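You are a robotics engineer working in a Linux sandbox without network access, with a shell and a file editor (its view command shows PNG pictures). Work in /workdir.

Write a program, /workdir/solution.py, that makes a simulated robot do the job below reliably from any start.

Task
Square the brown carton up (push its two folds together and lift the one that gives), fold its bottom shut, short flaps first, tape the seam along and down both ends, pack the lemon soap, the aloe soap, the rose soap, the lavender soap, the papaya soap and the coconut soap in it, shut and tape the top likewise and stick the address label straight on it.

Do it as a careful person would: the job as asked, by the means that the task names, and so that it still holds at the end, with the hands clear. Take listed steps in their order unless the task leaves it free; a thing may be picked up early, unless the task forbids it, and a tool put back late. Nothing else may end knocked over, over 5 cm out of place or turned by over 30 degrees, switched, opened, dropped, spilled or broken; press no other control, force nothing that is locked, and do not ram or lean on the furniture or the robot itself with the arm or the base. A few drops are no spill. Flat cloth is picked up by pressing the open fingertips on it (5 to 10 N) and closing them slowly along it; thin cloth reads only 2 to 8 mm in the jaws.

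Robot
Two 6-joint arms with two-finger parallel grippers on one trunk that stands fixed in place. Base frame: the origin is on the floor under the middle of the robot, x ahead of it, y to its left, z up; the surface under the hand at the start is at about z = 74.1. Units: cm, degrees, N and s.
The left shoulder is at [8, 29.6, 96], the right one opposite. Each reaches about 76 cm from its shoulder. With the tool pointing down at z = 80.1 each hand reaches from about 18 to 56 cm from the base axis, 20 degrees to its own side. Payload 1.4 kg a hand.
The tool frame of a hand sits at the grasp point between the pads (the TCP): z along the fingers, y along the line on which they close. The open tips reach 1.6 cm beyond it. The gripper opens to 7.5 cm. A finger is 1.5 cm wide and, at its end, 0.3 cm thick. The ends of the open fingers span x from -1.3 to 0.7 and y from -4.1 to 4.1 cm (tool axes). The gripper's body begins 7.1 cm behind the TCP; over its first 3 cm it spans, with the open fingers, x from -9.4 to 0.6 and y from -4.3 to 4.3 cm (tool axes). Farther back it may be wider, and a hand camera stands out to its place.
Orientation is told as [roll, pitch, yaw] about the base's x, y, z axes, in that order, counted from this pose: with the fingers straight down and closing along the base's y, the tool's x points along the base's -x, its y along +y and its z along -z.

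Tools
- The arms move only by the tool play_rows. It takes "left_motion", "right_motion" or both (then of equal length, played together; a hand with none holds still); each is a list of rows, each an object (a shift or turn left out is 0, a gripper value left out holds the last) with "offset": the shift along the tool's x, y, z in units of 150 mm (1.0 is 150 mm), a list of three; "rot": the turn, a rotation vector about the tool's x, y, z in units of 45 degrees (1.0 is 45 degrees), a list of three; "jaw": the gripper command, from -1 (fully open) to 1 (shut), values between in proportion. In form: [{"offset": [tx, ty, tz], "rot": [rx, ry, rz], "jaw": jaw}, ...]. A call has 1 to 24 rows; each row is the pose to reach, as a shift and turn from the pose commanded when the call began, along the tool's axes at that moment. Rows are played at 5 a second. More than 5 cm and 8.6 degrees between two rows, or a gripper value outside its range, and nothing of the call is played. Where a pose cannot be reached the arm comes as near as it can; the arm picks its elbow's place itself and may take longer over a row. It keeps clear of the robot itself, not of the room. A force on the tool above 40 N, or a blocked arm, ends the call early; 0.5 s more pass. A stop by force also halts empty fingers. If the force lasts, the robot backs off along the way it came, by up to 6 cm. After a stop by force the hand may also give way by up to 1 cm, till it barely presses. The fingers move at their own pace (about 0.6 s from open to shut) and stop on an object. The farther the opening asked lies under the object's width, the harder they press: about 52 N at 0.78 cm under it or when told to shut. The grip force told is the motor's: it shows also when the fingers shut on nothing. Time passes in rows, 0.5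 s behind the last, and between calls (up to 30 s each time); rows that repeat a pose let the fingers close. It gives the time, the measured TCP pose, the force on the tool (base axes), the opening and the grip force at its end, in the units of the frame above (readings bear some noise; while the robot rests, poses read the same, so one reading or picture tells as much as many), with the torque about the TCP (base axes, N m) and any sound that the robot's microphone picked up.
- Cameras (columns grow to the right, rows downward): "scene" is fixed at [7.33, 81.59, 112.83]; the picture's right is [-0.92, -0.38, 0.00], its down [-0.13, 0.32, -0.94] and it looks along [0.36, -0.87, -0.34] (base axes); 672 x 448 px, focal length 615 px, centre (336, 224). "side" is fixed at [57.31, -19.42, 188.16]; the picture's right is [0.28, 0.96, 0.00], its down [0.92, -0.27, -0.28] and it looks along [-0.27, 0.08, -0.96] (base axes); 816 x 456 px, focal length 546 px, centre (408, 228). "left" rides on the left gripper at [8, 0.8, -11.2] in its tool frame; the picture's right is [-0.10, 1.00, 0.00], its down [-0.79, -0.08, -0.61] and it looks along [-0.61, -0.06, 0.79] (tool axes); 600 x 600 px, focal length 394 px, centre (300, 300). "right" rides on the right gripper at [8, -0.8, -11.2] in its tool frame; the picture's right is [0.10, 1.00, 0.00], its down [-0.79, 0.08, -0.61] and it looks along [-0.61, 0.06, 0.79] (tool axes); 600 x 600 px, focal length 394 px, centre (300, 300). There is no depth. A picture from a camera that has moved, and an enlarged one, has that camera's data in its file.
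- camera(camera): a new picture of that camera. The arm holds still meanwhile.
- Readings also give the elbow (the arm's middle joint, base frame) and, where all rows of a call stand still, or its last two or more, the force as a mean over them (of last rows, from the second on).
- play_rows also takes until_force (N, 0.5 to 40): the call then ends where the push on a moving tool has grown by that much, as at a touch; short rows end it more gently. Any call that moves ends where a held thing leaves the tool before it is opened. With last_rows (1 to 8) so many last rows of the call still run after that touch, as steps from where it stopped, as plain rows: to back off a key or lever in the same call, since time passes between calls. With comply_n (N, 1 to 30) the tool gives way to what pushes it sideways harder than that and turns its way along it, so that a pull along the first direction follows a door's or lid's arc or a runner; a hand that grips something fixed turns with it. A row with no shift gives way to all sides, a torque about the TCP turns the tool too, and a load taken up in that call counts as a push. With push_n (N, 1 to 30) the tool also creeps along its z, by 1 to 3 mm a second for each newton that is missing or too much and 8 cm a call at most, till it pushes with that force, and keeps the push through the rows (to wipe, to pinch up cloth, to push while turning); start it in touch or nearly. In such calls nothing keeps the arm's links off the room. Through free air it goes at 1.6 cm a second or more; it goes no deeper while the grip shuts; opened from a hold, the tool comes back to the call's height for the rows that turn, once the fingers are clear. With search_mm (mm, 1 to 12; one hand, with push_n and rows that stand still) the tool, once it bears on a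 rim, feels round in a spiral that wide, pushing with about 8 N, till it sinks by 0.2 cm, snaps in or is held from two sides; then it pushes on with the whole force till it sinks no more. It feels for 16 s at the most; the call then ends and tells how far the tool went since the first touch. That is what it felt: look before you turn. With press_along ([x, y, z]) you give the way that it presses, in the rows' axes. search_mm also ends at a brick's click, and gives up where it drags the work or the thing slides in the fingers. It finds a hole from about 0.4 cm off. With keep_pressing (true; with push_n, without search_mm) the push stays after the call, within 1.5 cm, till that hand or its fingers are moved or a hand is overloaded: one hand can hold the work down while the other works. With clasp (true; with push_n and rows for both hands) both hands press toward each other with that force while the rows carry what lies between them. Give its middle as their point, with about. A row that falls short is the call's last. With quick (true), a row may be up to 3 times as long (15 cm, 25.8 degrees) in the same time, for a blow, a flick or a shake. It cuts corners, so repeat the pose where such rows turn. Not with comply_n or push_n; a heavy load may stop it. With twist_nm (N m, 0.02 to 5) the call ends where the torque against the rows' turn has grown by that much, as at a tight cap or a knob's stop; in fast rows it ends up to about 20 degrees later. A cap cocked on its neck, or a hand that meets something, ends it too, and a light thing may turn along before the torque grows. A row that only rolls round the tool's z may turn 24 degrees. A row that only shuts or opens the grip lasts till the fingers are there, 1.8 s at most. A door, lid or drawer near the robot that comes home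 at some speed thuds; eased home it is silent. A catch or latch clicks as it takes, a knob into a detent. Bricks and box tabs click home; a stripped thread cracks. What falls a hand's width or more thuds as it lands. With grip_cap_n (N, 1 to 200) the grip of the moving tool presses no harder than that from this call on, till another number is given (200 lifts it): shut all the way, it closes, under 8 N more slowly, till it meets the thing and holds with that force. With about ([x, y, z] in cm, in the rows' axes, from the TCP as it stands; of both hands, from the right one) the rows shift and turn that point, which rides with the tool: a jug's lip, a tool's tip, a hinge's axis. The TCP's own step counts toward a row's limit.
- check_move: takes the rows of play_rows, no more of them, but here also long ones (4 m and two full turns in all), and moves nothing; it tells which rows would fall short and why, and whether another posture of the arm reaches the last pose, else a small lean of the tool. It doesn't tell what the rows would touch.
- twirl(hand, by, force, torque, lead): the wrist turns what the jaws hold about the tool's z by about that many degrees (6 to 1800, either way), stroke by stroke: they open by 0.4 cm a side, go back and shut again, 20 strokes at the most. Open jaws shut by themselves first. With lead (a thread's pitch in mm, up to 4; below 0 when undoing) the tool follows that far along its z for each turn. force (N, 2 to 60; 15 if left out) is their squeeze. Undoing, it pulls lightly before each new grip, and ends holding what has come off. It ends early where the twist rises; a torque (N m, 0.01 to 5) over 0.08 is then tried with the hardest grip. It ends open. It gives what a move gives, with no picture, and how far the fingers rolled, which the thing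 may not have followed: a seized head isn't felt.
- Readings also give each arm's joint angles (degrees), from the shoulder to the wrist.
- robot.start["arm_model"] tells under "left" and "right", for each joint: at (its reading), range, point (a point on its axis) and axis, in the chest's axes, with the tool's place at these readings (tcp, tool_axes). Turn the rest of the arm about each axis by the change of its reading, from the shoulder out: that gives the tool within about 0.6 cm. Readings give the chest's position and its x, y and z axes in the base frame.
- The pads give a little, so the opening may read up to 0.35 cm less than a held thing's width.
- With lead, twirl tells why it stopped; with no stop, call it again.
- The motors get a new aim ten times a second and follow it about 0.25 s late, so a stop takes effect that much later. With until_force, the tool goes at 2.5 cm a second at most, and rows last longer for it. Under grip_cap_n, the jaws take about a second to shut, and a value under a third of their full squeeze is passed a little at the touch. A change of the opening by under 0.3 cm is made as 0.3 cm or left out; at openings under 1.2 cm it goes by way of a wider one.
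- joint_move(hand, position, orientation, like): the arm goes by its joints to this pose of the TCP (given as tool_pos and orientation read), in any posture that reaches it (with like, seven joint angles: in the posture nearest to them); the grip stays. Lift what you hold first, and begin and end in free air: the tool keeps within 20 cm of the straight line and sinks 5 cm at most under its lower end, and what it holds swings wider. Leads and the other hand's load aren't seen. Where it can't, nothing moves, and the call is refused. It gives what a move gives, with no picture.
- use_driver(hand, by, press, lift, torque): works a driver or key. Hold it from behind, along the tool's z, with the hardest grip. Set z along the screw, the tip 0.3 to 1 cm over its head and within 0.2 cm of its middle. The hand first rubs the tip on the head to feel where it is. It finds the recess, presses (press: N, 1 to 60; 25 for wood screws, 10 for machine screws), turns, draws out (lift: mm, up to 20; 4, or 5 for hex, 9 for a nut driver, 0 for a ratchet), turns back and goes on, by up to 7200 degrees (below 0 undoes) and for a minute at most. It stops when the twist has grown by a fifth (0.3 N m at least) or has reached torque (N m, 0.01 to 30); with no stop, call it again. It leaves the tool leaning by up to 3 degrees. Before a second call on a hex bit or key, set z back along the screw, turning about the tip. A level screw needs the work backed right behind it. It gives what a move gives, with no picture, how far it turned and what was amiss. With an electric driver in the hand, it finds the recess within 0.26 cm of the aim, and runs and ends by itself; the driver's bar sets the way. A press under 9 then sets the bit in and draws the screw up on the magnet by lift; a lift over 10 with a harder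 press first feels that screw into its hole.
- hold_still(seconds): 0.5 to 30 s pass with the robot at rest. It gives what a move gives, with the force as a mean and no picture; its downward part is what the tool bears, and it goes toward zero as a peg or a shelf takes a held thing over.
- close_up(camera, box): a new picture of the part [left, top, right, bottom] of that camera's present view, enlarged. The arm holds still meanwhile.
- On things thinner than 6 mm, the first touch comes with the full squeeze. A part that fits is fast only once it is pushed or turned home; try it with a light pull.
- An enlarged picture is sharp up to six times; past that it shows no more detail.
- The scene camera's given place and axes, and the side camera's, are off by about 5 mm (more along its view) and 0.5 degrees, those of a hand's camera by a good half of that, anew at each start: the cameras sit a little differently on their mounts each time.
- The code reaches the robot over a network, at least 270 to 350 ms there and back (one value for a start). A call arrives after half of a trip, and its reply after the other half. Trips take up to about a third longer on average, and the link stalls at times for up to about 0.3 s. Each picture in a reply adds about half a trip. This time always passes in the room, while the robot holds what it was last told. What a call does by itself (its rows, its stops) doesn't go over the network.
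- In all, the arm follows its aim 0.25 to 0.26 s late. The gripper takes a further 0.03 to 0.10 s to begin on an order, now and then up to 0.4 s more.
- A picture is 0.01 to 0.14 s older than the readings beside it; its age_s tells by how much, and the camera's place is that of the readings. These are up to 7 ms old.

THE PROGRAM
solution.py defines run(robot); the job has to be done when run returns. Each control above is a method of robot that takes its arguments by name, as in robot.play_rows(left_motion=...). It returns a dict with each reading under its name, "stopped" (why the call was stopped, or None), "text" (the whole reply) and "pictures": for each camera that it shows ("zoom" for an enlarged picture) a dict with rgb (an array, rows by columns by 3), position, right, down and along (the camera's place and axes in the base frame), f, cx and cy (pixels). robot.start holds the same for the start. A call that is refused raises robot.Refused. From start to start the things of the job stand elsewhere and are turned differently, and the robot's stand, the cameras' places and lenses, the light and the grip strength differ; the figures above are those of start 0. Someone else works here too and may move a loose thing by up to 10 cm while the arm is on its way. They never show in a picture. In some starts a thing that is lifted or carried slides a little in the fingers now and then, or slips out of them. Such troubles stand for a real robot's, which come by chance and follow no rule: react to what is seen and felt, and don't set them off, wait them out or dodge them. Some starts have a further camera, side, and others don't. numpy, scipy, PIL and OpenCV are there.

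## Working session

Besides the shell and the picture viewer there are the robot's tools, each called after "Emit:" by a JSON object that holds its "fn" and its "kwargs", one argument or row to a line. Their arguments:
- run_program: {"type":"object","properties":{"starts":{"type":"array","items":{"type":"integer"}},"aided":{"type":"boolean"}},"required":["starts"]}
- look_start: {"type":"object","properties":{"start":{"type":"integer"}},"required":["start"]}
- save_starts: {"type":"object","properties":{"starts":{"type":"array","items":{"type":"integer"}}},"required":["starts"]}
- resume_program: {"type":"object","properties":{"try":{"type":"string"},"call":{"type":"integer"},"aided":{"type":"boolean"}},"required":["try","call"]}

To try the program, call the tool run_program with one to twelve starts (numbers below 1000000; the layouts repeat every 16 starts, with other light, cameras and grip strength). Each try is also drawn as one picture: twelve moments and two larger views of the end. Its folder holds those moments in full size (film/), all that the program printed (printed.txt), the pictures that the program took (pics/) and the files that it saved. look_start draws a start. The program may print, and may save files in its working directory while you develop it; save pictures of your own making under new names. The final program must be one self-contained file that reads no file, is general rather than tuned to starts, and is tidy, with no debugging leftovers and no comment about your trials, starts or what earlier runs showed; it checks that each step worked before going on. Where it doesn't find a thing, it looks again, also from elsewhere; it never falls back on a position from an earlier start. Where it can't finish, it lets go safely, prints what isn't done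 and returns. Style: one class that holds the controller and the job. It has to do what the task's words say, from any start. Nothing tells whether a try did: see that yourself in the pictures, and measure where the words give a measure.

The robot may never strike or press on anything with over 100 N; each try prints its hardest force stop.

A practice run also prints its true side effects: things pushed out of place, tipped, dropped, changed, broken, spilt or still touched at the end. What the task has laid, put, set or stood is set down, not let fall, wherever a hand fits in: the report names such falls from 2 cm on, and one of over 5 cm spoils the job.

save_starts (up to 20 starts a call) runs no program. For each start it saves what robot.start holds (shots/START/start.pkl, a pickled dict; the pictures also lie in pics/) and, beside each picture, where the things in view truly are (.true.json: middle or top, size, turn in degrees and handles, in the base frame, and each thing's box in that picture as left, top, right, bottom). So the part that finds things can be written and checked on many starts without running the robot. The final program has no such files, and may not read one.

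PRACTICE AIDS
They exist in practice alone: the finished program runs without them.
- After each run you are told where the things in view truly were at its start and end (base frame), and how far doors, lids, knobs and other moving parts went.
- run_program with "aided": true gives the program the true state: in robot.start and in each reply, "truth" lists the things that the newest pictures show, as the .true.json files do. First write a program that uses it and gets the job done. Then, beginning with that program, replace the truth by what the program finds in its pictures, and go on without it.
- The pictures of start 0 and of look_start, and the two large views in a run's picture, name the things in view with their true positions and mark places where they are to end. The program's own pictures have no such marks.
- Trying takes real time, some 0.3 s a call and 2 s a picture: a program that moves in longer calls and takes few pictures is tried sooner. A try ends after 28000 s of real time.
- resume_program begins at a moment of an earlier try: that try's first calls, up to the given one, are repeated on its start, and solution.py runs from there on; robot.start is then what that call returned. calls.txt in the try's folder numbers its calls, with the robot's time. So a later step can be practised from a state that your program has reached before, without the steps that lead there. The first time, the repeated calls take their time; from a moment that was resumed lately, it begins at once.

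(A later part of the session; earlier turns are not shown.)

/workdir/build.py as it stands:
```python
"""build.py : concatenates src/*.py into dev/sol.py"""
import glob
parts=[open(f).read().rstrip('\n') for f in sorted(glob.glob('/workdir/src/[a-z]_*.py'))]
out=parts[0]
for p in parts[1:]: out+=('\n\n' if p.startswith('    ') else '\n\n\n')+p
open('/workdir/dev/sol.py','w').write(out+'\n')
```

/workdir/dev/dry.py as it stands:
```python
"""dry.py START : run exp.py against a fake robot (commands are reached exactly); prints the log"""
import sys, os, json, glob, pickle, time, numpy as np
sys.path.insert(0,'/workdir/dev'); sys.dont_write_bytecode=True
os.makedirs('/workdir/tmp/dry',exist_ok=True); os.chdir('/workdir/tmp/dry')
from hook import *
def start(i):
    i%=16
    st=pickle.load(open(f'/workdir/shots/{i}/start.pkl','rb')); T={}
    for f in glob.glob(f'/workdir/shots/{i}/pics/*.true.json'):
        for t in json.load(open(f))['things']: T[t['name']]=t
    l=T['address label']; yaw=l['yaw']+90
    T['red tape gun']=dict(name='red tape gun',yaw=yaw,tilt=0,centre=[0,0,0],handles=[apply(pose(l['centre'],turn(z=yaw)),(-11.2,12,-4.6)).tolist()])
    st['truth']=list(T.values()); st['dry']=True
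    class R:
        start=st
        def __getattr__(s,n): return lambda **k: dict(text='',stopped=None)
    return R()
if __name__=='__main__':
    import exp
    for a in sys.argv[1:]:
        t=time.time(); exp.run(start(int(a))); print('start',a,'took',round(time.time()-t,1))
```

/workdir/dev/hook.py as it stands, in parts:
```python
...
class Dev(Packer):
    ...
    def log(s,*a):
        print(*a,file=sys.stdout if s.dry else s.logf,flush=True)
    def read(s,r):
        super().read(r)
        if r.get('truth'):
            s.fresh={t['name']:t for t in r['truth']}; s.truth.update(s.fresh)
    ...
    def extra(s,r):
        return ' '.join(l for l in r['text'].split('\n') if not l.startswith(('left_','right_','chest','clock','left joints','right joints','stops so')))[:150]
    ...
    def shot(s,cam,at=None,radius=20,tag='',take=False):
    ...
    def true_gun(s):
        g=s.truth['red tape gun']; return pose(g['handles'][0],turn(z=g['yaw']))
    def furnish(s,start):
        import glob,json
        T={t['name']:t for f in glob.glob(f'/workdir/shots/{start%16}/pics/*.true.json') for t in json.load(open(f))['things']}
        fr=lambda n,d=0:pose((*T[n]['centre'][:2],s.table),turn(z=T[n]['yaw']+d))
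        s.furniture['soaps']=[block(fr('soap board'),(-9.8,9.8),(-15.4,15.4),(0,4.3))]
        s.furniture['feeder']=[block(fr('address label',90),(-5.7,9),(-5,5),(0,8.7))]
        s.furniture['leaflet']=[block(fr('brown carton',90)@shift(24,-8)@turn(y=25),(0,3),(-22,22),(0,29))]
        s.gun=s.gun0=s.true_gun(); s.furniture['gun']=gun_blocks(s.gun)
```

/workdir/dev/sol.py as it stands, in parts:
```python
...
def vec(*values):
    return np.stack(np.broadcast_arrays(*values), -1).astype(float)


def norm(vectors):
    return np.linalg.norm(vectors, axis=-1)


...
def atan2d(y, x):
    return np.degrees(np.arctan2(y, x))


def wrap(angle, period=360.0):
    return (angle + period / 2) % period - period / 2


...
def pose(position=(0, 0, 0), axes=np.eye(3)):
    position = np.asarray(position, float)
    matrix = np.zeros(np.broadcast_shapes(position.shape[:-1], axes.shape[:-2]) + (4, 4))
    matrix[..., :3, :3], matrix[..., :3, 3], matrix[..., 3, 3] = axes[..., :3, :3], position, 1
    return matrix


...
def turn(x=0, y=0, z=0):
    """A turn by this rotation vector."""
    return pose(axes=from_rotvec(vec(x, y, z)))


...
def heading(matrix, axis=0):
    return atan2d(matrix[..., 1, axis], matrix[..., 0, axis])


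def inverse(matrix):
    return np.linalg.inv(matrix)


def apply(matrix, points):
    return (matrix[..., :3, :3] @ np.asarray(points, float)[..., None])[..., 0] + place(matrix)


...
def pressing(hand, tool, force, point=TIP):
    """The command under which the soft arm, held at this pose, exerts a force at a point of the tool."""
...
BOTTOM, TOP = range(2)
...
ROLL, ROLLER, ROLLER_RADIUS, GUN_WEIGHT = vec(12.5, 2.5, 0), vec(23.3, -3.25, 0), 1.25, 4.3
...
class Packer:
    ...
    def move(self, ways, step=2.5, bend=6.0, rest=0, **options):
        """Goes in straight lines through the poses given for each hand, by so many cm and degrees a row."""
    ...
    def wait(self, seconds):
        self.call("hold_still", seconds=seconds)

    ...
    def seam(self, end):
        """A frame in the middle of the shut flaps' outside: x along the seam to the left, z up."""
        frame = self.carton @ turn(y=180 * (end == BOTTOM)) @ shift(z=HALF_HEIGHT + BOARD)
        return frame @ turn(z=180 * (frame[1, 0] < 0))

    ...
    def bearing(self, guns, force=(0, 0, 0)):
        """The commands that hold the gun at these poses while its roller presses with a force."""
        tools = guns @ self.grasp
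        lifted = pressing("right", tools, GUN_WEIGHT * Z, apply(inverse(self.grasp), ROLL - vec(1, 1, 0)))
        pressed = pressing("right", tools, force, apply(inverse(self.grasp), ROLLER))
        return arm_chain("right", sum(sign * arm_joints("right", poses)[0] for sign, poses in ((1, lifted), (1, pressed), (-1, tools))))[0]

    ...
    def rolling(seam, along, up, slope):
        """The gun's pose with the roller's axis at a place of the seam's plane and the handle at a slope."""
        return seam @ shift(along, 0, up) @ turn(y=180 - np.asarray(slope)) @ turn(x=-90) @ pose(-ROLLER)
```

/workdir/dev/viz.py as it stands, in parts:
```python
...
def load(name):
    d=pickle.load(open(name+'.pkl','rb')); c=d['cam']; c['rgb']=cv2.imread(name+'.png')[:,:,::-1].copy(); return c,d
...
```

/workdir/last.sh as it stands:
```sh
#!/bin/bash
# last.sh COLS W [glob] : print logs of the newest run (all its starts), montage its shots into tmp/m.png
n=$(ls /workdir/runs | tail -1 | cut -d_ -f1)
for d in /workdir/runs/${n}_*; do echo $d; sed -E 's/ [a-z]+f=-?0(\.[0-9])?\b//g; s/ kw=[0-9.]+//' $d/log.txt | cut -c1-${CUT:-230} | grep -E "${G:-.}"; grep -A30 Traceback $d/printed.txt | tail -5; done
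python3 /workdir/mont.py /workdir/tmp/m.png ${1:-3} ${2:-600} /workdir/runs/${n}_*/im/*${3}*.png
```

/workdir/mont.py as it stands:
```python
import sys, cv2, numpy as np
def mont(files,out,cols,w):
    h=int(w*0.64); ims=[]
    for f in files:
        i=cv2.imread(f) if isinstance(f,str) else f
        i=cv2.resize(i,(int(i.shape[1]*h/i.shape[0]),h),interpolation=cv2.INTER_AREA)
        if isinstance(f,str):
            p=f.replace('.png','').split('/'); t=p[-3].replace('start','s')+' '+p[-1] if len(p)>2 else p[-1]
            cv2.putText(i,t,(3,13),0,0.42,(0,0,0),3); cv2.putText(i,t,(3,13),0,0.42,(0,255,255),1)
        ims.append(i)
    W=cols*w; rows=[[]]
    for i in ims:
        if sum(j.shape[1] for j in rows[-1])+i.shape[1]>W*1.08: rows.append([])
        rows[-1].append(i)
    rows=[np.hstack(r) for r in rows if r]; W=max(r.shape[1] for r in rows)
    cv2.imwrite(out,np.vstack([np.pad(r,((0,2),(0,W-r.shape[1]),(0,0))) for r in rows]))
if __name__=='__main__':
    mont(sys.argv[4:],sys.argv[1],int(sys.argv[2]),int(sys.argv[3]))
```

View /workdir/tmp/m.png

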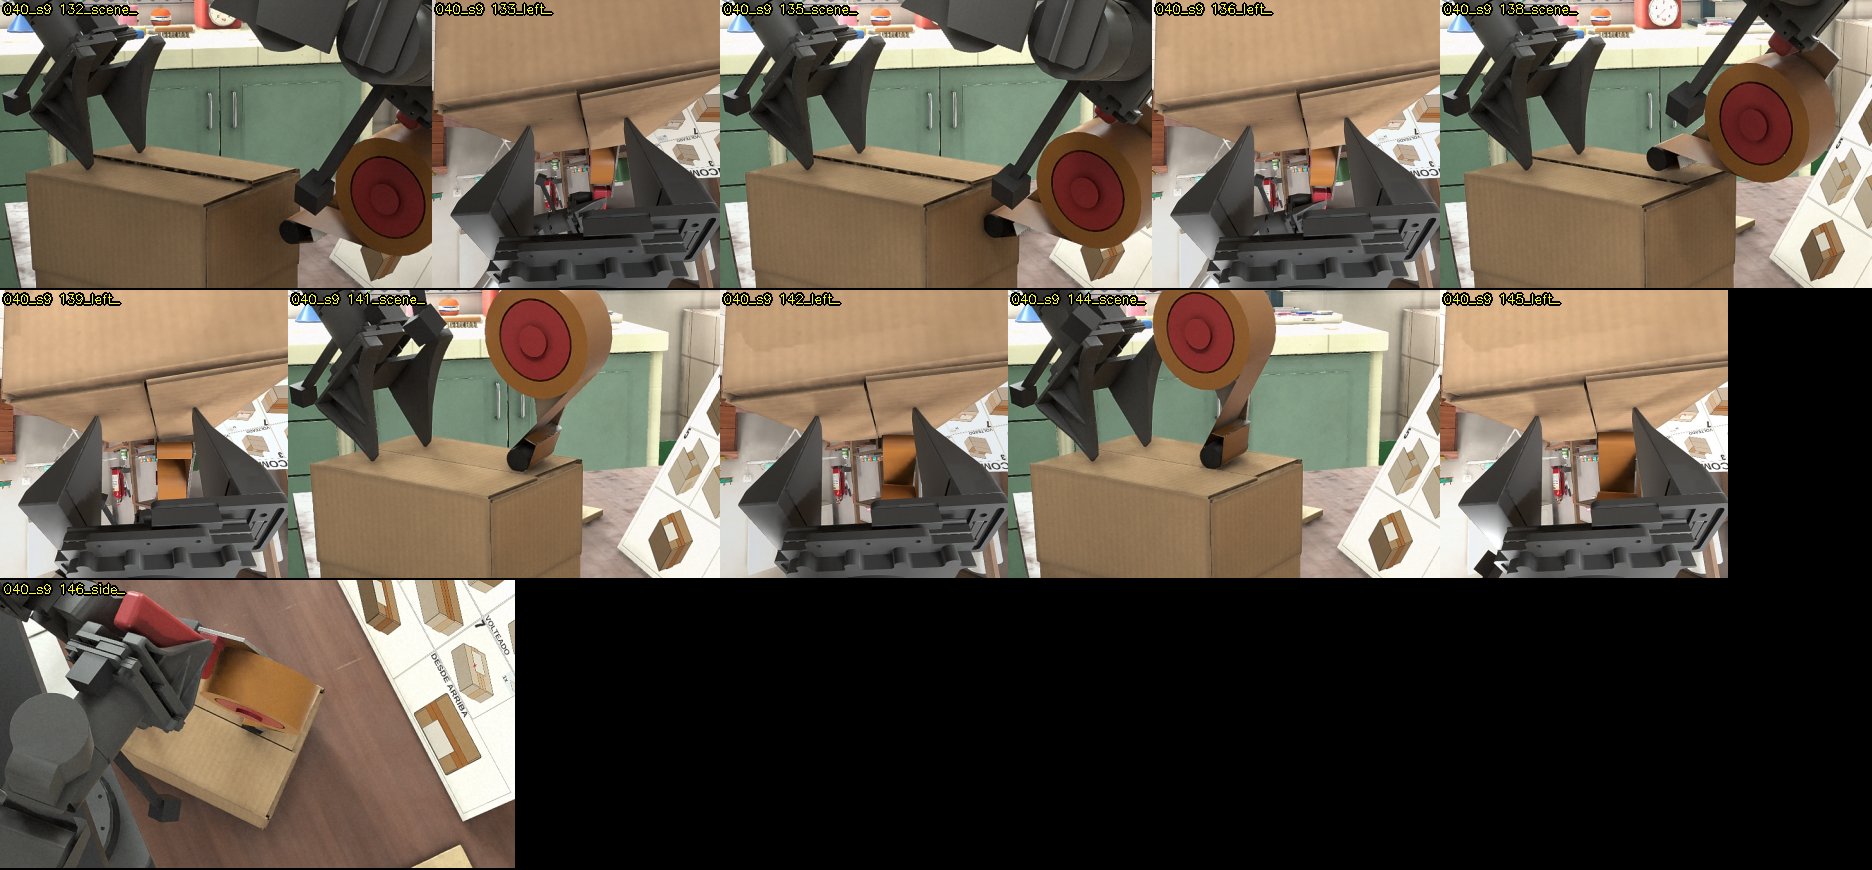

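```bash
cd /workdir && python3 - <<'E'
p='dev/hook.py'; s=open(p).read()
s=s.replace('''        g=s.truth['red tape gun']; return pose(g['handles'][0],turn(z=g['yaw']))
''','''        g=s.truth['red tape gun']
        if len(s.load['right'])==0: return pose(g['handles'][0],turn(z=g['yaw']))
        G=s.at['right']@inverse(s.grasp)
        if s.dry: return G
        G=pose(g['handles'][0],G)
        def res(w):
            T=G@turn(*w)
            return np.r_[(apply(T,(9.3,1.8,0))-g['centre'])/.05,(np.degrees(np.arccos(T[2,2]))-g['tilt'])/.3,wrap(heading(T)-g['yaw'])*norm(T[:2,0])/.3,w/10]
        return G@turn(*least_squares(res,np.zeros(3)).x)
''')
open(p,'w').write(s)
E
cat > dev/exp.py <<'E'
from hook import *
def run(robot):
    s=Dev(robot,('040_start9',133))
    S=s.seam(BOTTOM); E=11.36; r=1.25
    def go(*P,step=.5,cal=False,wait=0):
        P=np.array(P,float); f=vec(P[:,3],0,P[:,4])@S[:3,:3].T
        s.move({'right':s.bearing(s.rolling(S,*P.T[:3]),f),'left':pressing('left',s.hold,-f*vec(1,1,0)*.7-22*Z)},step=step,bend=2)
        if wait: s.wait(wait)
        s.shot('scene',apply(S,(-9,0,0)),10)
        g=inverse(S)@s.true_gun(); s.log('   roller',apply(g,ROLLER),'slope',round(atan2d(-g[2,0],-g[0,0])),'axis',g[:3,2]*57)
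        if cal: s.grasp=inverse(s.true_gun())@s.at['right']
    go((-E-r-2,-7,135,0,0),cal=True,step=1.5)
    go((-E-r-1,-7,135,0,0),cal=True)
    go((-E-r,-7,135,10,0),wait=2)
    go((-E-r,-3,135,10,0),step=.3)
    go((-E-r,-2,120,5,0),(-E-r*.7,r*.7,90,4,-4),(-E,r,60,1,-10),(-E+2,r,50,0,-20),step=1)
    go((-4,r,50,0,-20),step=.3)
    go((-9,r,50,0,-20),step=.3)
    go((-9,r+4,60,0,0),step=1.5)
E
python3 dev/dry.py 9 | grep '!!'; python3 mont.py tmp/m.png 2 670 runs/040_start9/im/14[14]_scene_.png
```

```text
(no output)
```

Emit:
{"fn": "resume_program", "kwargs": {
  "try": "040_start9",
  "call": 133,
  "aided": true
}}

```text
start 9: the program ran to its end; ended at 367 s after 19 calls; force stops 0; side effects: pc gun is still touched; soap carton back bottom is still touched; soap carton front bottom is still touched; picture: runs/041_start9/film.png
truly, at the start (base frame, cm): brown carton middle [39.3, -3.3, 74.2], turned -87.0 degrees; lemon soap middle [47.9, 20.5, 76.7], turned 42.0 degrees; brown carton inside top [34.9, -3.5, 82.4], turned -87.0 degrees; aloe soap middle [54.1, 26.2, 76.7], turned 42.0 degrees; rose soap middle [40.7, 28.4, 76.7], turned 42.0 degrees; lavender soap middle [46.9, 34.0, 76.7], turned 42.0 degrees; papaya soap middle [33.5, 36.3, 76.7], turned 42.0 degrees; coconut soap middle [39.7, 41.9, 76.7], turned 42.0 degrees; address label middle [46.0, -53.9, 82.6], turned -87.0 degrees; brown carton left bottom flap middle [30.4, -0.7, 74.9], turned to 0.0 degrees (shut 90.0, open 0.0); brown carton front bottom flap middle [30.2, -3.7, 74.2], turned to 0.0 degrees (shut 90.0, open 0.0); soap board middle [44.2, 30.8, 74.6], turned 42.0 degrees; brown carton left wall middle [39.2, -0.2, 74.9], turned to 2.0 degrees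 (shut 90.0, open 0.0); brown carton back bottom flap middle [31.1, -19.7, 75.2], turned to 0.0 degrees (shut 90.0, open 0.0); brown carton left top flap middle [47.9, 0.2, 74.9], turned to 0.0 degrees (shut 90.0, open 0.0); brown carton back wall middle [40.2, -19.2, 75.2], turned to 178.0 degrees (shut 90.0, open 0.0)
truly, at the end (base frame, cm): brown carton middle [27.1, -14.8, 87.1], turned -50.0 degrees; lemon soap middle [47.9, 20.5, 76.7], turned 42.0 degrees; brown carton inside top [33.3, -9.5, 91.6], turned -50.0 degrees; aloe soap middle [54.1, 26.2, 76.7], turned 42.0 degrees; rose soap middle [40.7, 28.4, 76.7], turned 42.0 degrees; lavender soap middle [46.9, 34.0, 76.7], turned 42.0 degrees; papaya soap middle [33.5, 36.3, 76.7], turned 42.0 degrees; coconut soap middle [39.7, 41.9, 76.7], turned 42.0 degrees; address label middle [46.1, -53.9, 82.6], turned -87.0 degrees; brown carton left bottom flap middle [28.7, -3.9, 91.5], turned to 94.4 degrees (shut 90.0, open 0.0); brown carton front bottom flap middle [30.2, -12.1, 92.1], turned to 90.4 degrees (shut 90.0, open 0.0); brown carton left wall middle [26.1, -0.8, 87.1], turned to 90.7 degrees (shut 90.0, open 0.0); brown carton back bottom flap middle [36.3, -6.7, 92.1], turned to 90.5 degrees (shut 90.0, open 0.0); red tape gun middle [34.5, -16.8, 102.4], turned -66.0 degrees; brown carton back wall middle [39.5, -4.0, 87.1], turned to 89.3 degrees (shut 90.0, open 0.0); brown carton right bottom flap middle [37.8, -14.9, 91.6], turned to 92.7 degrees (shut 90.0, open 0.0)
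truly, parts that move: brown carton left bottom flap turns from 90 (shut) to 0 (open) degrees: 0 at the start, 0 to 94.4 on the way, 94.4 at the end; brown carton front bottom flap turns from 90 (shut) to 0 (open) degrees: 0 at the start, 0 to 90.4 on the way, 90.4 at the end; brown carton left wall turns from 90 (shut) to 0 (open) degrees: 2 at the start, 2 to 90.7 on the way, 90.7 at the end; brown carton back bottom flap turns from 90 (shut) to 0 (open) degrees: 0 at the start, 0 to 90.5 on the way, 90.5 at the end; brown carton left top flap turns from 90 (shut) to 0 (open) degrees: 0 at the start, 0 to 0 on the way, 0 at the end; brown carton back wall turns from 90 (shut) to 0 (open) degrees: 178 at the start, 89.3 to 178 on the way, 89.3 at the end; brown carton right bottom flap turns from 90 (shut) to 0 (open) degrees: 90 at the start, 90 to 92.7 on the way, 92.7 at the end
```

```bash
cd /workdir && ./last.sh 3 600
```

```text
/workdir/runs/041_start9
#134 t326 go<run |R [55.3 -30.6 97.9] e[-0.4 0.1 -0.9] F[-3 2 -4] w2.2 |L [29.6 -3. 92.7] e[5.6 -8.1 8.6] F[1 2 20] w7.4 
#135 shot scene : C[34.6 -8.7 87. ] u133 z[  0.5   0.1 -57.3] sh90 bot[90 94 88 90] top[? ? ? ?] G[54.6, -27.6, 92.3] y121.0 t96
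   roller [-13.8  -3.9  -5.6] slope 138 axis [ 6.4 56.3 -6. ]
#136 t329 go<run |R [54. -30.6 97.5] e[-0. -0.3 -2.3] F[0 0 -6] w2.2 |L [29.6 -3. 92.7] e[5.6 -8.1 8.6] F[-1 1 21] w7.4 
#137 shot scene : C[34.5 -8.7 87. ] u133 z[  0.5   0.1 -57.3] sh90 bot[90 94 88 90] top[? ? ? ?] G[52.6, -28.2, 91.7] y131.0 t91
   roller [-12.9  -0.1  -6.8] slope 137 axis [ 0.2 57.  -0.9]
#138 t333 go<run |R [53.2 -29.7 98.5] e[4.6 -4.2 -1.3] F[8 -8 -3] w2.2 |L [29.8 -3.4 93. ] e[3. -5. 7.7] F[-5 9 23] w7.4 
#139 hold_still 
#140 shot scene : C[34.5 -8.8 87. ] u133 z[  0.4  -0.  -57.3] sh90 bot[90 94 89 90] top[? ? ? ?] G[52.4, -27.8, 93.1] y130.0 t93
   roller [-12.6  -0.3  -5.5] slope 136 axis [-0.2 56.9 -3. ]
#141 t340 go<run |R [53.2 -29.6 101.6] e[4.5 -4.1 -2.5] F[7 -7 -6] w2.2 |L [29.8 -3.4 93. ] e[2.9 -5. 7.7] F[-4 7 22] w7.4 heard: rip, rip
#142 shot scene : C[34.4 -8.8 87. ] u133 z[  0.5   0.1 -57.3] sh90 bot[90 94 89 90] top[? ? ? ?] G[52.4, -27.8, 96.2] y129.0 t93
   roller [-12.6  -0.5  -2.6] slope 135 axis [ 0.5 56.9 -2.9]
#145 t355 go<run |R [32.9 -11.7 106. ] e[3.7 -1.5 7. ] F[9 -4 4] w2.2 |L [29.3 -3.3 92.5] e[5.3 -8.4 8.4] F[-3 1 21] w7.4 
#146 shot scene : C[34.  -9.2 87. ] u132 z[  0.2   0.2 -57.3] sh91 bot[90 94 90 90] top[? ? ? ?] G[36.2, -17.0, 102.9] y-63.0 t80
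   roller [-13.5   7.6  -2.7] slope 44 axis [ 6.2 55.8  9.9]
#147 t359 go<run |R [31.3 -11.2 105.2] e[0. 0. 0.] F[10 -11 3] w2.2 |L [28.8 -3.4 92.5] e[0. 0. 0.] F[-4 1 21] w7.4 right hand out of reach, approached as far as the arm can: row 13 (row 13: the arm would meet the other arm; short
#148 shot scene : C[33.3 -9.4 87. ] u130 z[  0.4   0.2 -57.3] sh91 bot[90 94 90 90] top[? ? ? ?] G[34.4, -17.0, 102.5] y-67.0 t79
   roller [-13.1   9.7  -2.6] slope 40 axis [10.3 55.  10.9]
#149 t364 go<run |R [31.1 -10.9 104.8] e[0. 0. 0.] F[7 -6 9] w2.2 |L [28.9 -3.1 92.3] e[0. 0. 0.] F[-2 -2 28] w7.4 left hand out of reach, approached as far as the arm can: row 19 (row 19: the arm would meet the robot's body; shor
#150 shot scene : C[33.2 -9.4 86.9] u130 z[  0.3  -0.  -57.3] sh91 bot[90 94 90 93] top[? ? ? ?] G[34.3, -16.8, 102.4] y-66.0 t77
   roller [-13.2   9.8  -2.4] slope 38 axis [ 8.5 54.9 12.8]
#151 t366 go<run |R [31.3 -11. 104.9] e[0. 0. 0.] F[5 -7 8] w2.3 |L [28.9 -3.1 92.4] e[0. 0. 0.] F[-2 1 28] w7.4 left hand out of reach, approached as far as the arm can: row 1 (row 1: the arm would meet the robot's body; short by
#152 shot scene : C[33.3 -9.4 87. ] u130 z[  0.4   0.1 -57.3] sh91 bot[90 94 90 93] top[? ? ? ?] G[34.5, -16.8, 102.4] y-66.0 t75
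   roller [-13.3   9.9  -2.3] slope 38 axis [ 6.7 54.6 14.8]
```

View /workdir/tmp/m.png

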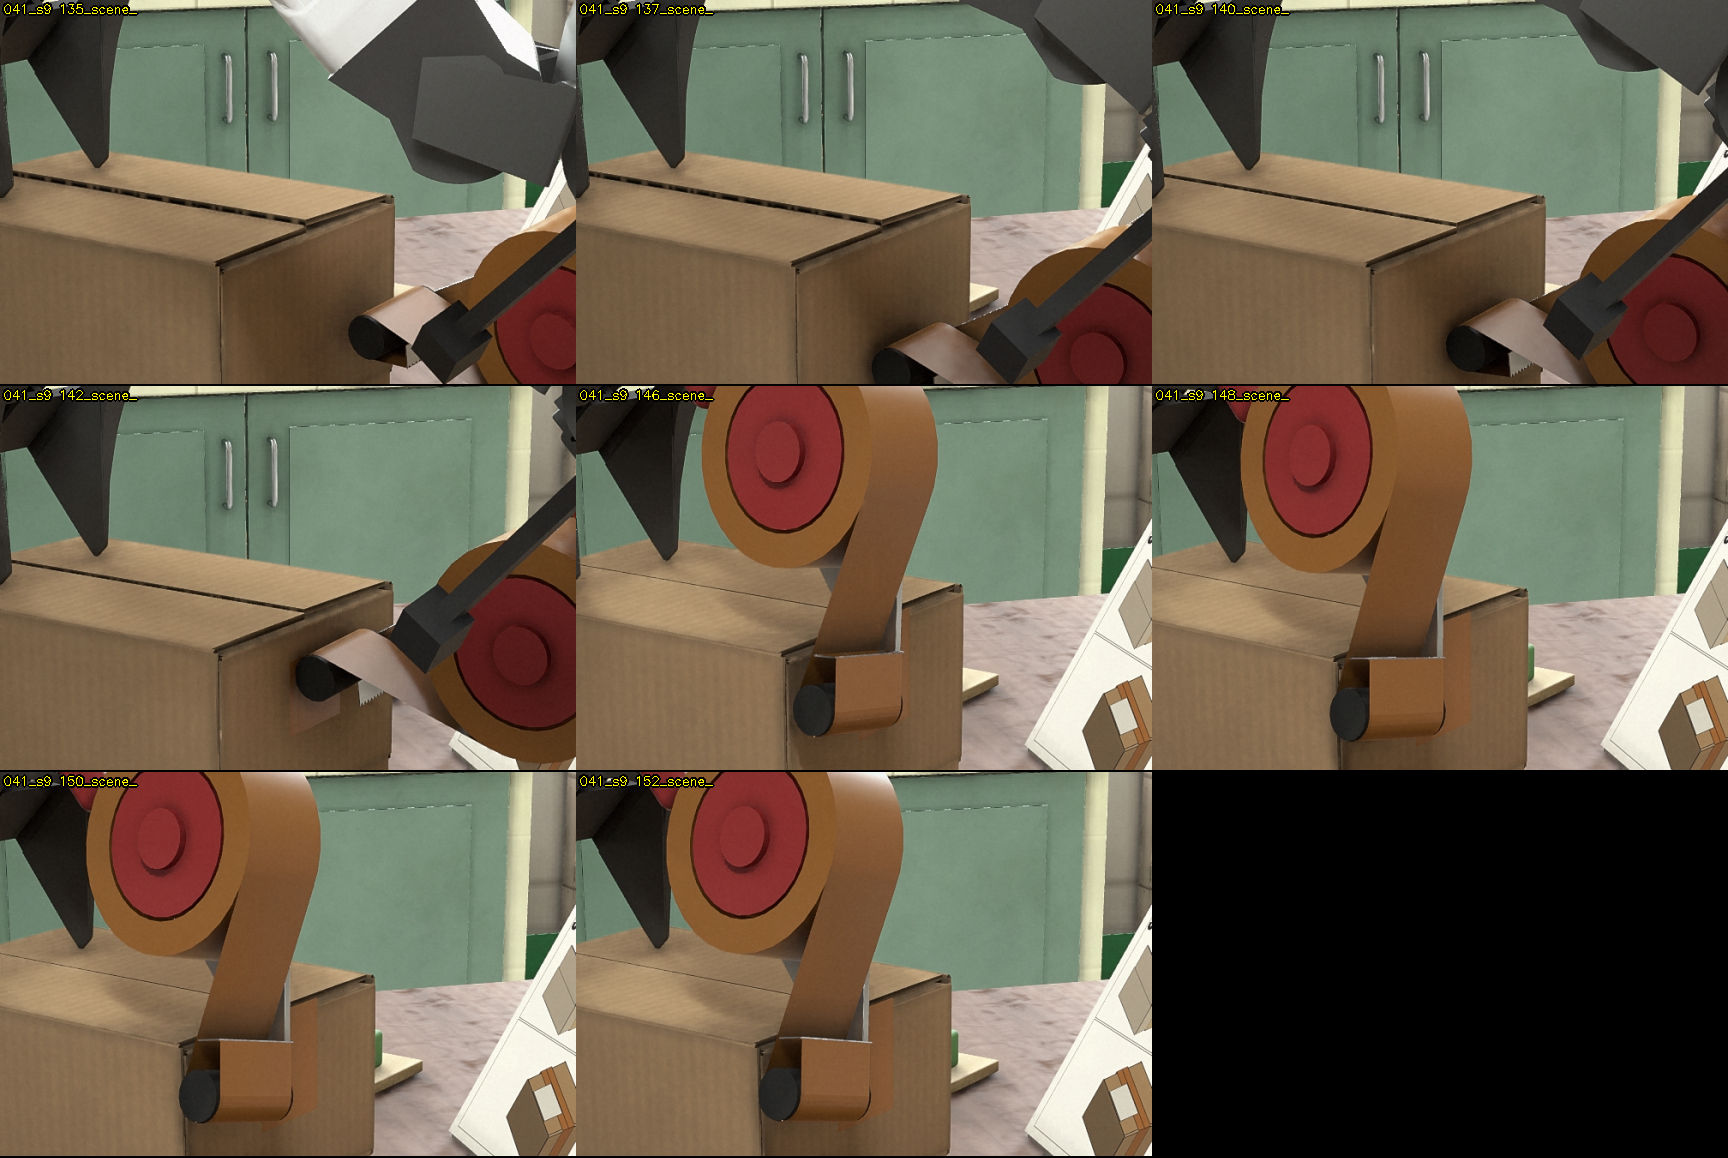

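```bash
cd /workdir
cat > dev/exp.py <<'E'
from hook import *
def run(robot):
    s=Dev(robot,('041_start9',137))
    S=s.seam(BOTTOM); E=11.36; r=1.25
    log=s.log
    def go(*P,step=.7,cal=True,hold=True):
        P=np.array(P,float); f=vec(P[:,3],0,P[:,4])@S[:3,:3].T
        s.log=lambda *a:0
        s.move({'right':s.bearing(s.rolling(S,*P.T[:3]),f),**({'left':pressing('left',s.hold,-f*vec(1,1,0)*.7-17*Z)} if hold else {})},step=step,bend=4)
        txt=s.extra(s.last); F=s.force['right']@S[:3,:3]
        s.shot('scene',apply(S,(P[-1,0],0,0)),9)
        g=inverse(S)@s.true_gun(); log(s.n,P[-1],'roller',apply(g,ROLLER),'slope',round(atan2d(-g[2,0],-g[0,0])),'axis',g[[0,2],2]*57,'F',F,txt)
        if cal: s.grasp=inverse(s.true_gun())@s.at['right']
        return 'rip' in txt
    go((-E-r-1,-7,110,0,0)); z=-7
    for g,f in ((110,3),(110,6),(125,6),(135,10)):
        z+=1.5
        if go((-E-r,z-1.5,g,f,0),(-E-r,z,g,f,1)): break
    go((-E-r,-2,100,5,1))
    go((-E-r,-.5,92,4,1))
    go((-E-r*.7,r*.7,90,2,0))
    go((-E,r,88,1,-3))
    go((-E+1.5,r,80,1,-6))
    go((-E+4,r,72,1,-6))
    go((-E+6,r,65,1,-6))
E
python3 dev/dry.py 9 | grep '!!'
```

```text
Traceback (most recent call last):
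  File "/workdir/dev/dry.py", line 21, in <module>
    t=time.time(); exp.run(start(int(a))); print('start',a,'took',round(time.time()-t,1))
                   ~~~~~~~^^^^^^^^^^^^^^^
  File "/workdir/dev/exp.py", line 15, in run
    go((-E-r-1,-7,110,0,0)); z=-7
    ~~^^^^^^^^^^^^^^^^^^^^^
  File "/workdir/dev/exp.py", line 9, in go
    s.move({'right':s.bearing(s.rolling(S,*P.T[:3]),f),**({'left':pressing('left',s.hold,-f*vec(1,1,0)*.7-17*Z)} if hold else {})},step=step,bend=4)
    ~~~~~~^^^^^^^^^^^^^^^^^^^^^^^^^^^^^^^^^^^^^^^^^^^^^^^^^^^^^^^^^^^^^^^^^^^^^^^^^^^^^^^^^^^^^^^^^^^^^^^^^^^^^^^^^^^^^^^^^^^^^^^^^^^^^^^^^^^^^^^^^^
  File "/workdir/dev/sol.py", line 328, in move
    return self.play({hand: path + path[-1:] * rest for hand, path in paths.items()}, **options)
           ~~~~~~~~~^^^^^^^^^^^^^^^^^^^^^^^^^^^^^^^^^^^^^^^^^^^^^^^^^^^^^^^^^^^^^^^^^^^^^^^^^^^^
  File "/workdir/dev/hook.py", line 44, in play
    ok=super().play(paths,**kw); r=s.last
  File "/workdir/dev/sol.py", line 312, in play
    reply = self.call("play_rows", **motions, **options)
  File "/workdir/dev/hook.py", line 35, in call
    s.save(); r=super().call(name,**kw); s.n+=1; s.last=r
    ~~~~~~^^
  File "/workdir/dev/hook.py", line 27, in save
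    pickle.dump({k:v for k,v in s.__dict__.items() if k not in('robot','logf','dry','cpu','last')},open(f'st/{s.n}.pkl','wb'))
    ~~~~~~~~~~~^^^^^^^^^^^^^^^^^^^^^^^^^^^^^^^^^^^^^^^^^^^^^^^^^^^^^^^^^^^^^^^^^^^^^^^^^^^^^^^^^^^^^^^^^^^^^^^^^^^^^^^^^^^^^^^
AttributeError: Can't get local object 'run.<locals>.go.<locals>.<lambda>'
```

Emit:
{"fn": "resume_program", "kwargs": {
  "try": "041_start9",
  "call": 137,
  "aided": true
}}

```text
start 9: the program crashed; ended at 329 s after 0 calls; force stops 0; side effects: pc gun is still touched; soap carton back bottom is still touched; soap carton front bottom is still touched; picture: runs/042_start9/film.png
truly, at the start (base frame, cm): brown carton middle [39.3, -3.3, 74.2], turned -87.0 degrees; lemon soap middle [47.9, 20.5, 76.7], turned 42.0 degrees; brown carton inside top [34.9, -3.5, 82.4], turned -87.0 degrees; aloe soap middle [54.1, 26.2, 76.7], turned 42.0 degrees; rose soap middle [40.7, 28.4, 76.7], turned 42.0 degrees; lavender soap middle [46.9, 34.0, 76.7], turned 42.0 degrees; papaya soap middle [33.5, 36.3, 76.7], turned 42.0 degrees; coconut soap middle [39.7, 41.9, 76.7], turned 42.0 degrees; address label middle [46.0, -53.9, 82.6], turned -87.0 degrees; brown carton left bottom flap middle [30.4, -0.7, 74.9], turned to 0.0 degrees (shut 90.0, open 0.0); brown carton front bottom flap middle [30.2, -3.7, 74.2], turned to 0.0 degrees (shut 90.0, open 0.0); soap board middle [44.2, 30.8, 74.6], turned 42.0 degrees; brown carton left wall middle [39.2, -0.2, 74.9], turned to 2.0 degrees (shut 90.0, open 0.0); brown carton back bottom flap middle [31.1, -19.7, 75.2], turned to 0.0 degrees (shut 90.0, open 0.0); brown carton left top flap middle [47.9, 0.2, 74.9], turned to 0.0 degrees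 (shut 90.0, open 0.0); brown carton back wall middle [40.2, -19.2, 75.2], turned to 178.0 degrees (shut 90.0, open 0.0)
truly, at the end (base frame, cm): brown carton middle [28.6, -14.3, 87.2], turned -47.0 degrees; lemon soap middle [47.9, 20.5, 76.7], turned 42.0 degrees; brown carton inside top [34.6, -8.8, 91.6], turned -47.0 degrees; aloe soap middle [54.1, 26.2, 76.7], turned 42.0 degrees; rose soap middle [40.7, 28.4, 76.7], turned 42.0 degrees; lavender soap middle [46.9, 34.0, 76.7], turned 42.0 degrees; papaya soap middle [33.5, 36.3, 76.7], turned 42.0 degrees; coconut soap middle [39.7, 41.9, 76.7], turned 42.0 degrees; address label middle [46.1, -53.9, 82.6], turned -87.0 degrees; brown carton left bottom flap middle [29.8, -3.5, 91.5], turned to 94.4 degrees (shut 90.0, open 0.0); red tape gun middle [53.2, -28.1, 92.0], turned 126.0 degrees; brown carton front bottom flap middle [31.6, -11.6, 92.2], turned to 90.3 degrees (shut 90.0, open 0.0); brown carton left wall middle [27.0, -0.5, 87.2], turned to 90.5 degrees (shut 90.0, open 0.0); brown carton back bottom flap middle [37.5, -5.9, 92.4], turned to 88.1 degrees (shut 90.0, open 0.0); brown carton back wall middle [40.5, -3.1, 87.2], turned to 89.5 degrees (shut 90.0, open 0.0); brown carton right bottom flap middle [39.4, -14.0, 91.8], turned to 90.0 degrees (shut 90.0, open 0.0)
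truly, parts that move: brown carton left bottom flap turns from 90 (shut) to 0 (open) degrees: 0 at the start, 0 to 94.4 on the way, 94.4 at the end; brown carton front bottom flap turns from 90 (shut) to 0 (open) degrees: 0 at the start, 0 to 90.3 on the way, 90.3 at the end; brown carton left wall turns from 90 (shut) to 0 (open) degrees: 2 at the start, 2 to 90.5 on the way, 90.5 at the end; brown carton back bottom flap turns from 90 (shut) to 0 (open) degrees: 0 at the start, 0 to 88.1 on the way, 88.1 at the end; brown carton left top flap turns from 90 (shut) to 0 (open) degrees: 0 at the start, 0 to 0 on the way, 0 at the end; brown carton back wall turns from 90 (shut) to 0 (open) degrees: 178 at the start, 89.5 to 178 on the way, 89.5 at the end; brown carton right bottom flap turns from 90 (shut) to 0 (open) degrees: 90 at the start, 90 to 90 on the way, 90 at the end
Traceback (most recent call last):
  File "solution.py", line 5, in run
    exp.run(robot)
    ~~~~~~~^^^^^^^
  File "/workdir/dev/exp.py", line 15, in run
    go((-E-r-1,-7,110,0,0)); z=-7
    ~~^^^^^^^^^^^^^^^^^^^^^
  File "/workdir/dev/exp.py", line 9, in go
    s.move({'right':s.bearing(s.rolling(S,*P.T[:3]),f),**({'left':pressing('left',s.hold,-f*vec(1,1,0)*.7-17*Z)} if hold else {})},step=step,bend=4)
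    ~~~~~~^^^^^^^^^^^^^^^^^^^^^^^^^^^^^^^^^^^^^^^^^^^^^^^^^^^^^^^^^^^^^^^^^^^^^^^^^^^^^^^^^^^^^^^^^^^^^^^^^^^^^^^^^^^^^^^^^^^^^^^^^^^^^^^^^^^^^^^^^^
  File "/workdir/dev/sol.py", line 328, in move
    return self.play({hand: path + path[-1:] * rest for hand, path in paths.items()}, **options)
           ~~~~~~~~~^^^^^^^^^^^^^^^^^^^^^^^^^^^^^^^^^^^^^^^^^^^^^^^^^^^^^^^^^^^^^^^^^^^^^^^^^^^^
  File "/workdir/dev/hook.py", line 44, in play
    ok=super().play(paths,**kw); r=s.last
  File "/workdir/dev/sol.py", line 312, in play
    reply = self.call("play_rows", **motions, **options)
  File "/workdir/dev/hook.py", line 35, in call
    s.save(); r=super().call(name,**kw); s.n+=1; s.last=r
    ~~~~~~^^
  File "/workdir/dev/hook.py", line 27, in save
    pickle.dump({k:v for k,v in s.__dict__.items() if k not in('robot','logf','dry','cpu','last')},open(f'st/{s.n}.pkl','wb'))
    ~~~~~~~~~~~^^^^^^^^^^^^^^^^^^^^^^^^^^^^^^^^^^^^^^^^^^^^^^^^^^^^^^^^^^^^^^^^^^^^^^^^^^^^^^^^^^^^^^^^^^^^^^^^^^^^^^^^^^^^^^^
AttributeError: Can't get local object 'run.<locals>.go.<locals>.<lambda>'
```

```bash
cd /workdir && ./last.sh 4 400
```

```text
/workdir/runs/042_start9
    ~~~~~~^^
  File "/workdir/dev/hook.py", line 27, in save
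    pickle.dump({k:v for k,v in s.__dict__.items() if k not in('robot','logf','dry','cpu','last')},open(f'st/{s.n}.pkl','wb'))
    ~~~~~~~~~~~^^^^^^^^^^^^^^^^^^^^^^^^^^^^^^^^^^^^^^^^^^^^^^^^^^^^^^^^^^^^^^^^^^^^^^^^^^^^^^^^^^^^^^^^^^^^^^^^^^^^^^^^^^^^^^^
AttributeError: Can't get local object 'run.<locals>.go.<locals>.<lambda>'[ WARN:0@0.008] global loadsave.cpp:275 findDecoder imread_('/workdir/runs/042_*/im/**.png'): can't open/read file: check file path/integrity
Traceback (most recent call last):
  File "/workdir/mont.py", line 18, in <module>
    mont(sys.argv[4:],sys.argv[1],int(sys.argv[2]),int(sys.argv[3]))
    ~~~~^^^^^^^^^^^^^^^^^^^^^^^^^^^^^^^^^^^^^^^^^^^^^^^^^^^^^^^^^^^^
  File "/workdir/mont.py", line 6, in mont
    i=cv2.resize(i,(int(i.shape[1]*h/i.shape[0]),h),interpolation=cv2.INTER_AREA)
                        ^^^^^^^
AttributeError: 'NoneType' object has no attribute 'shape'
```

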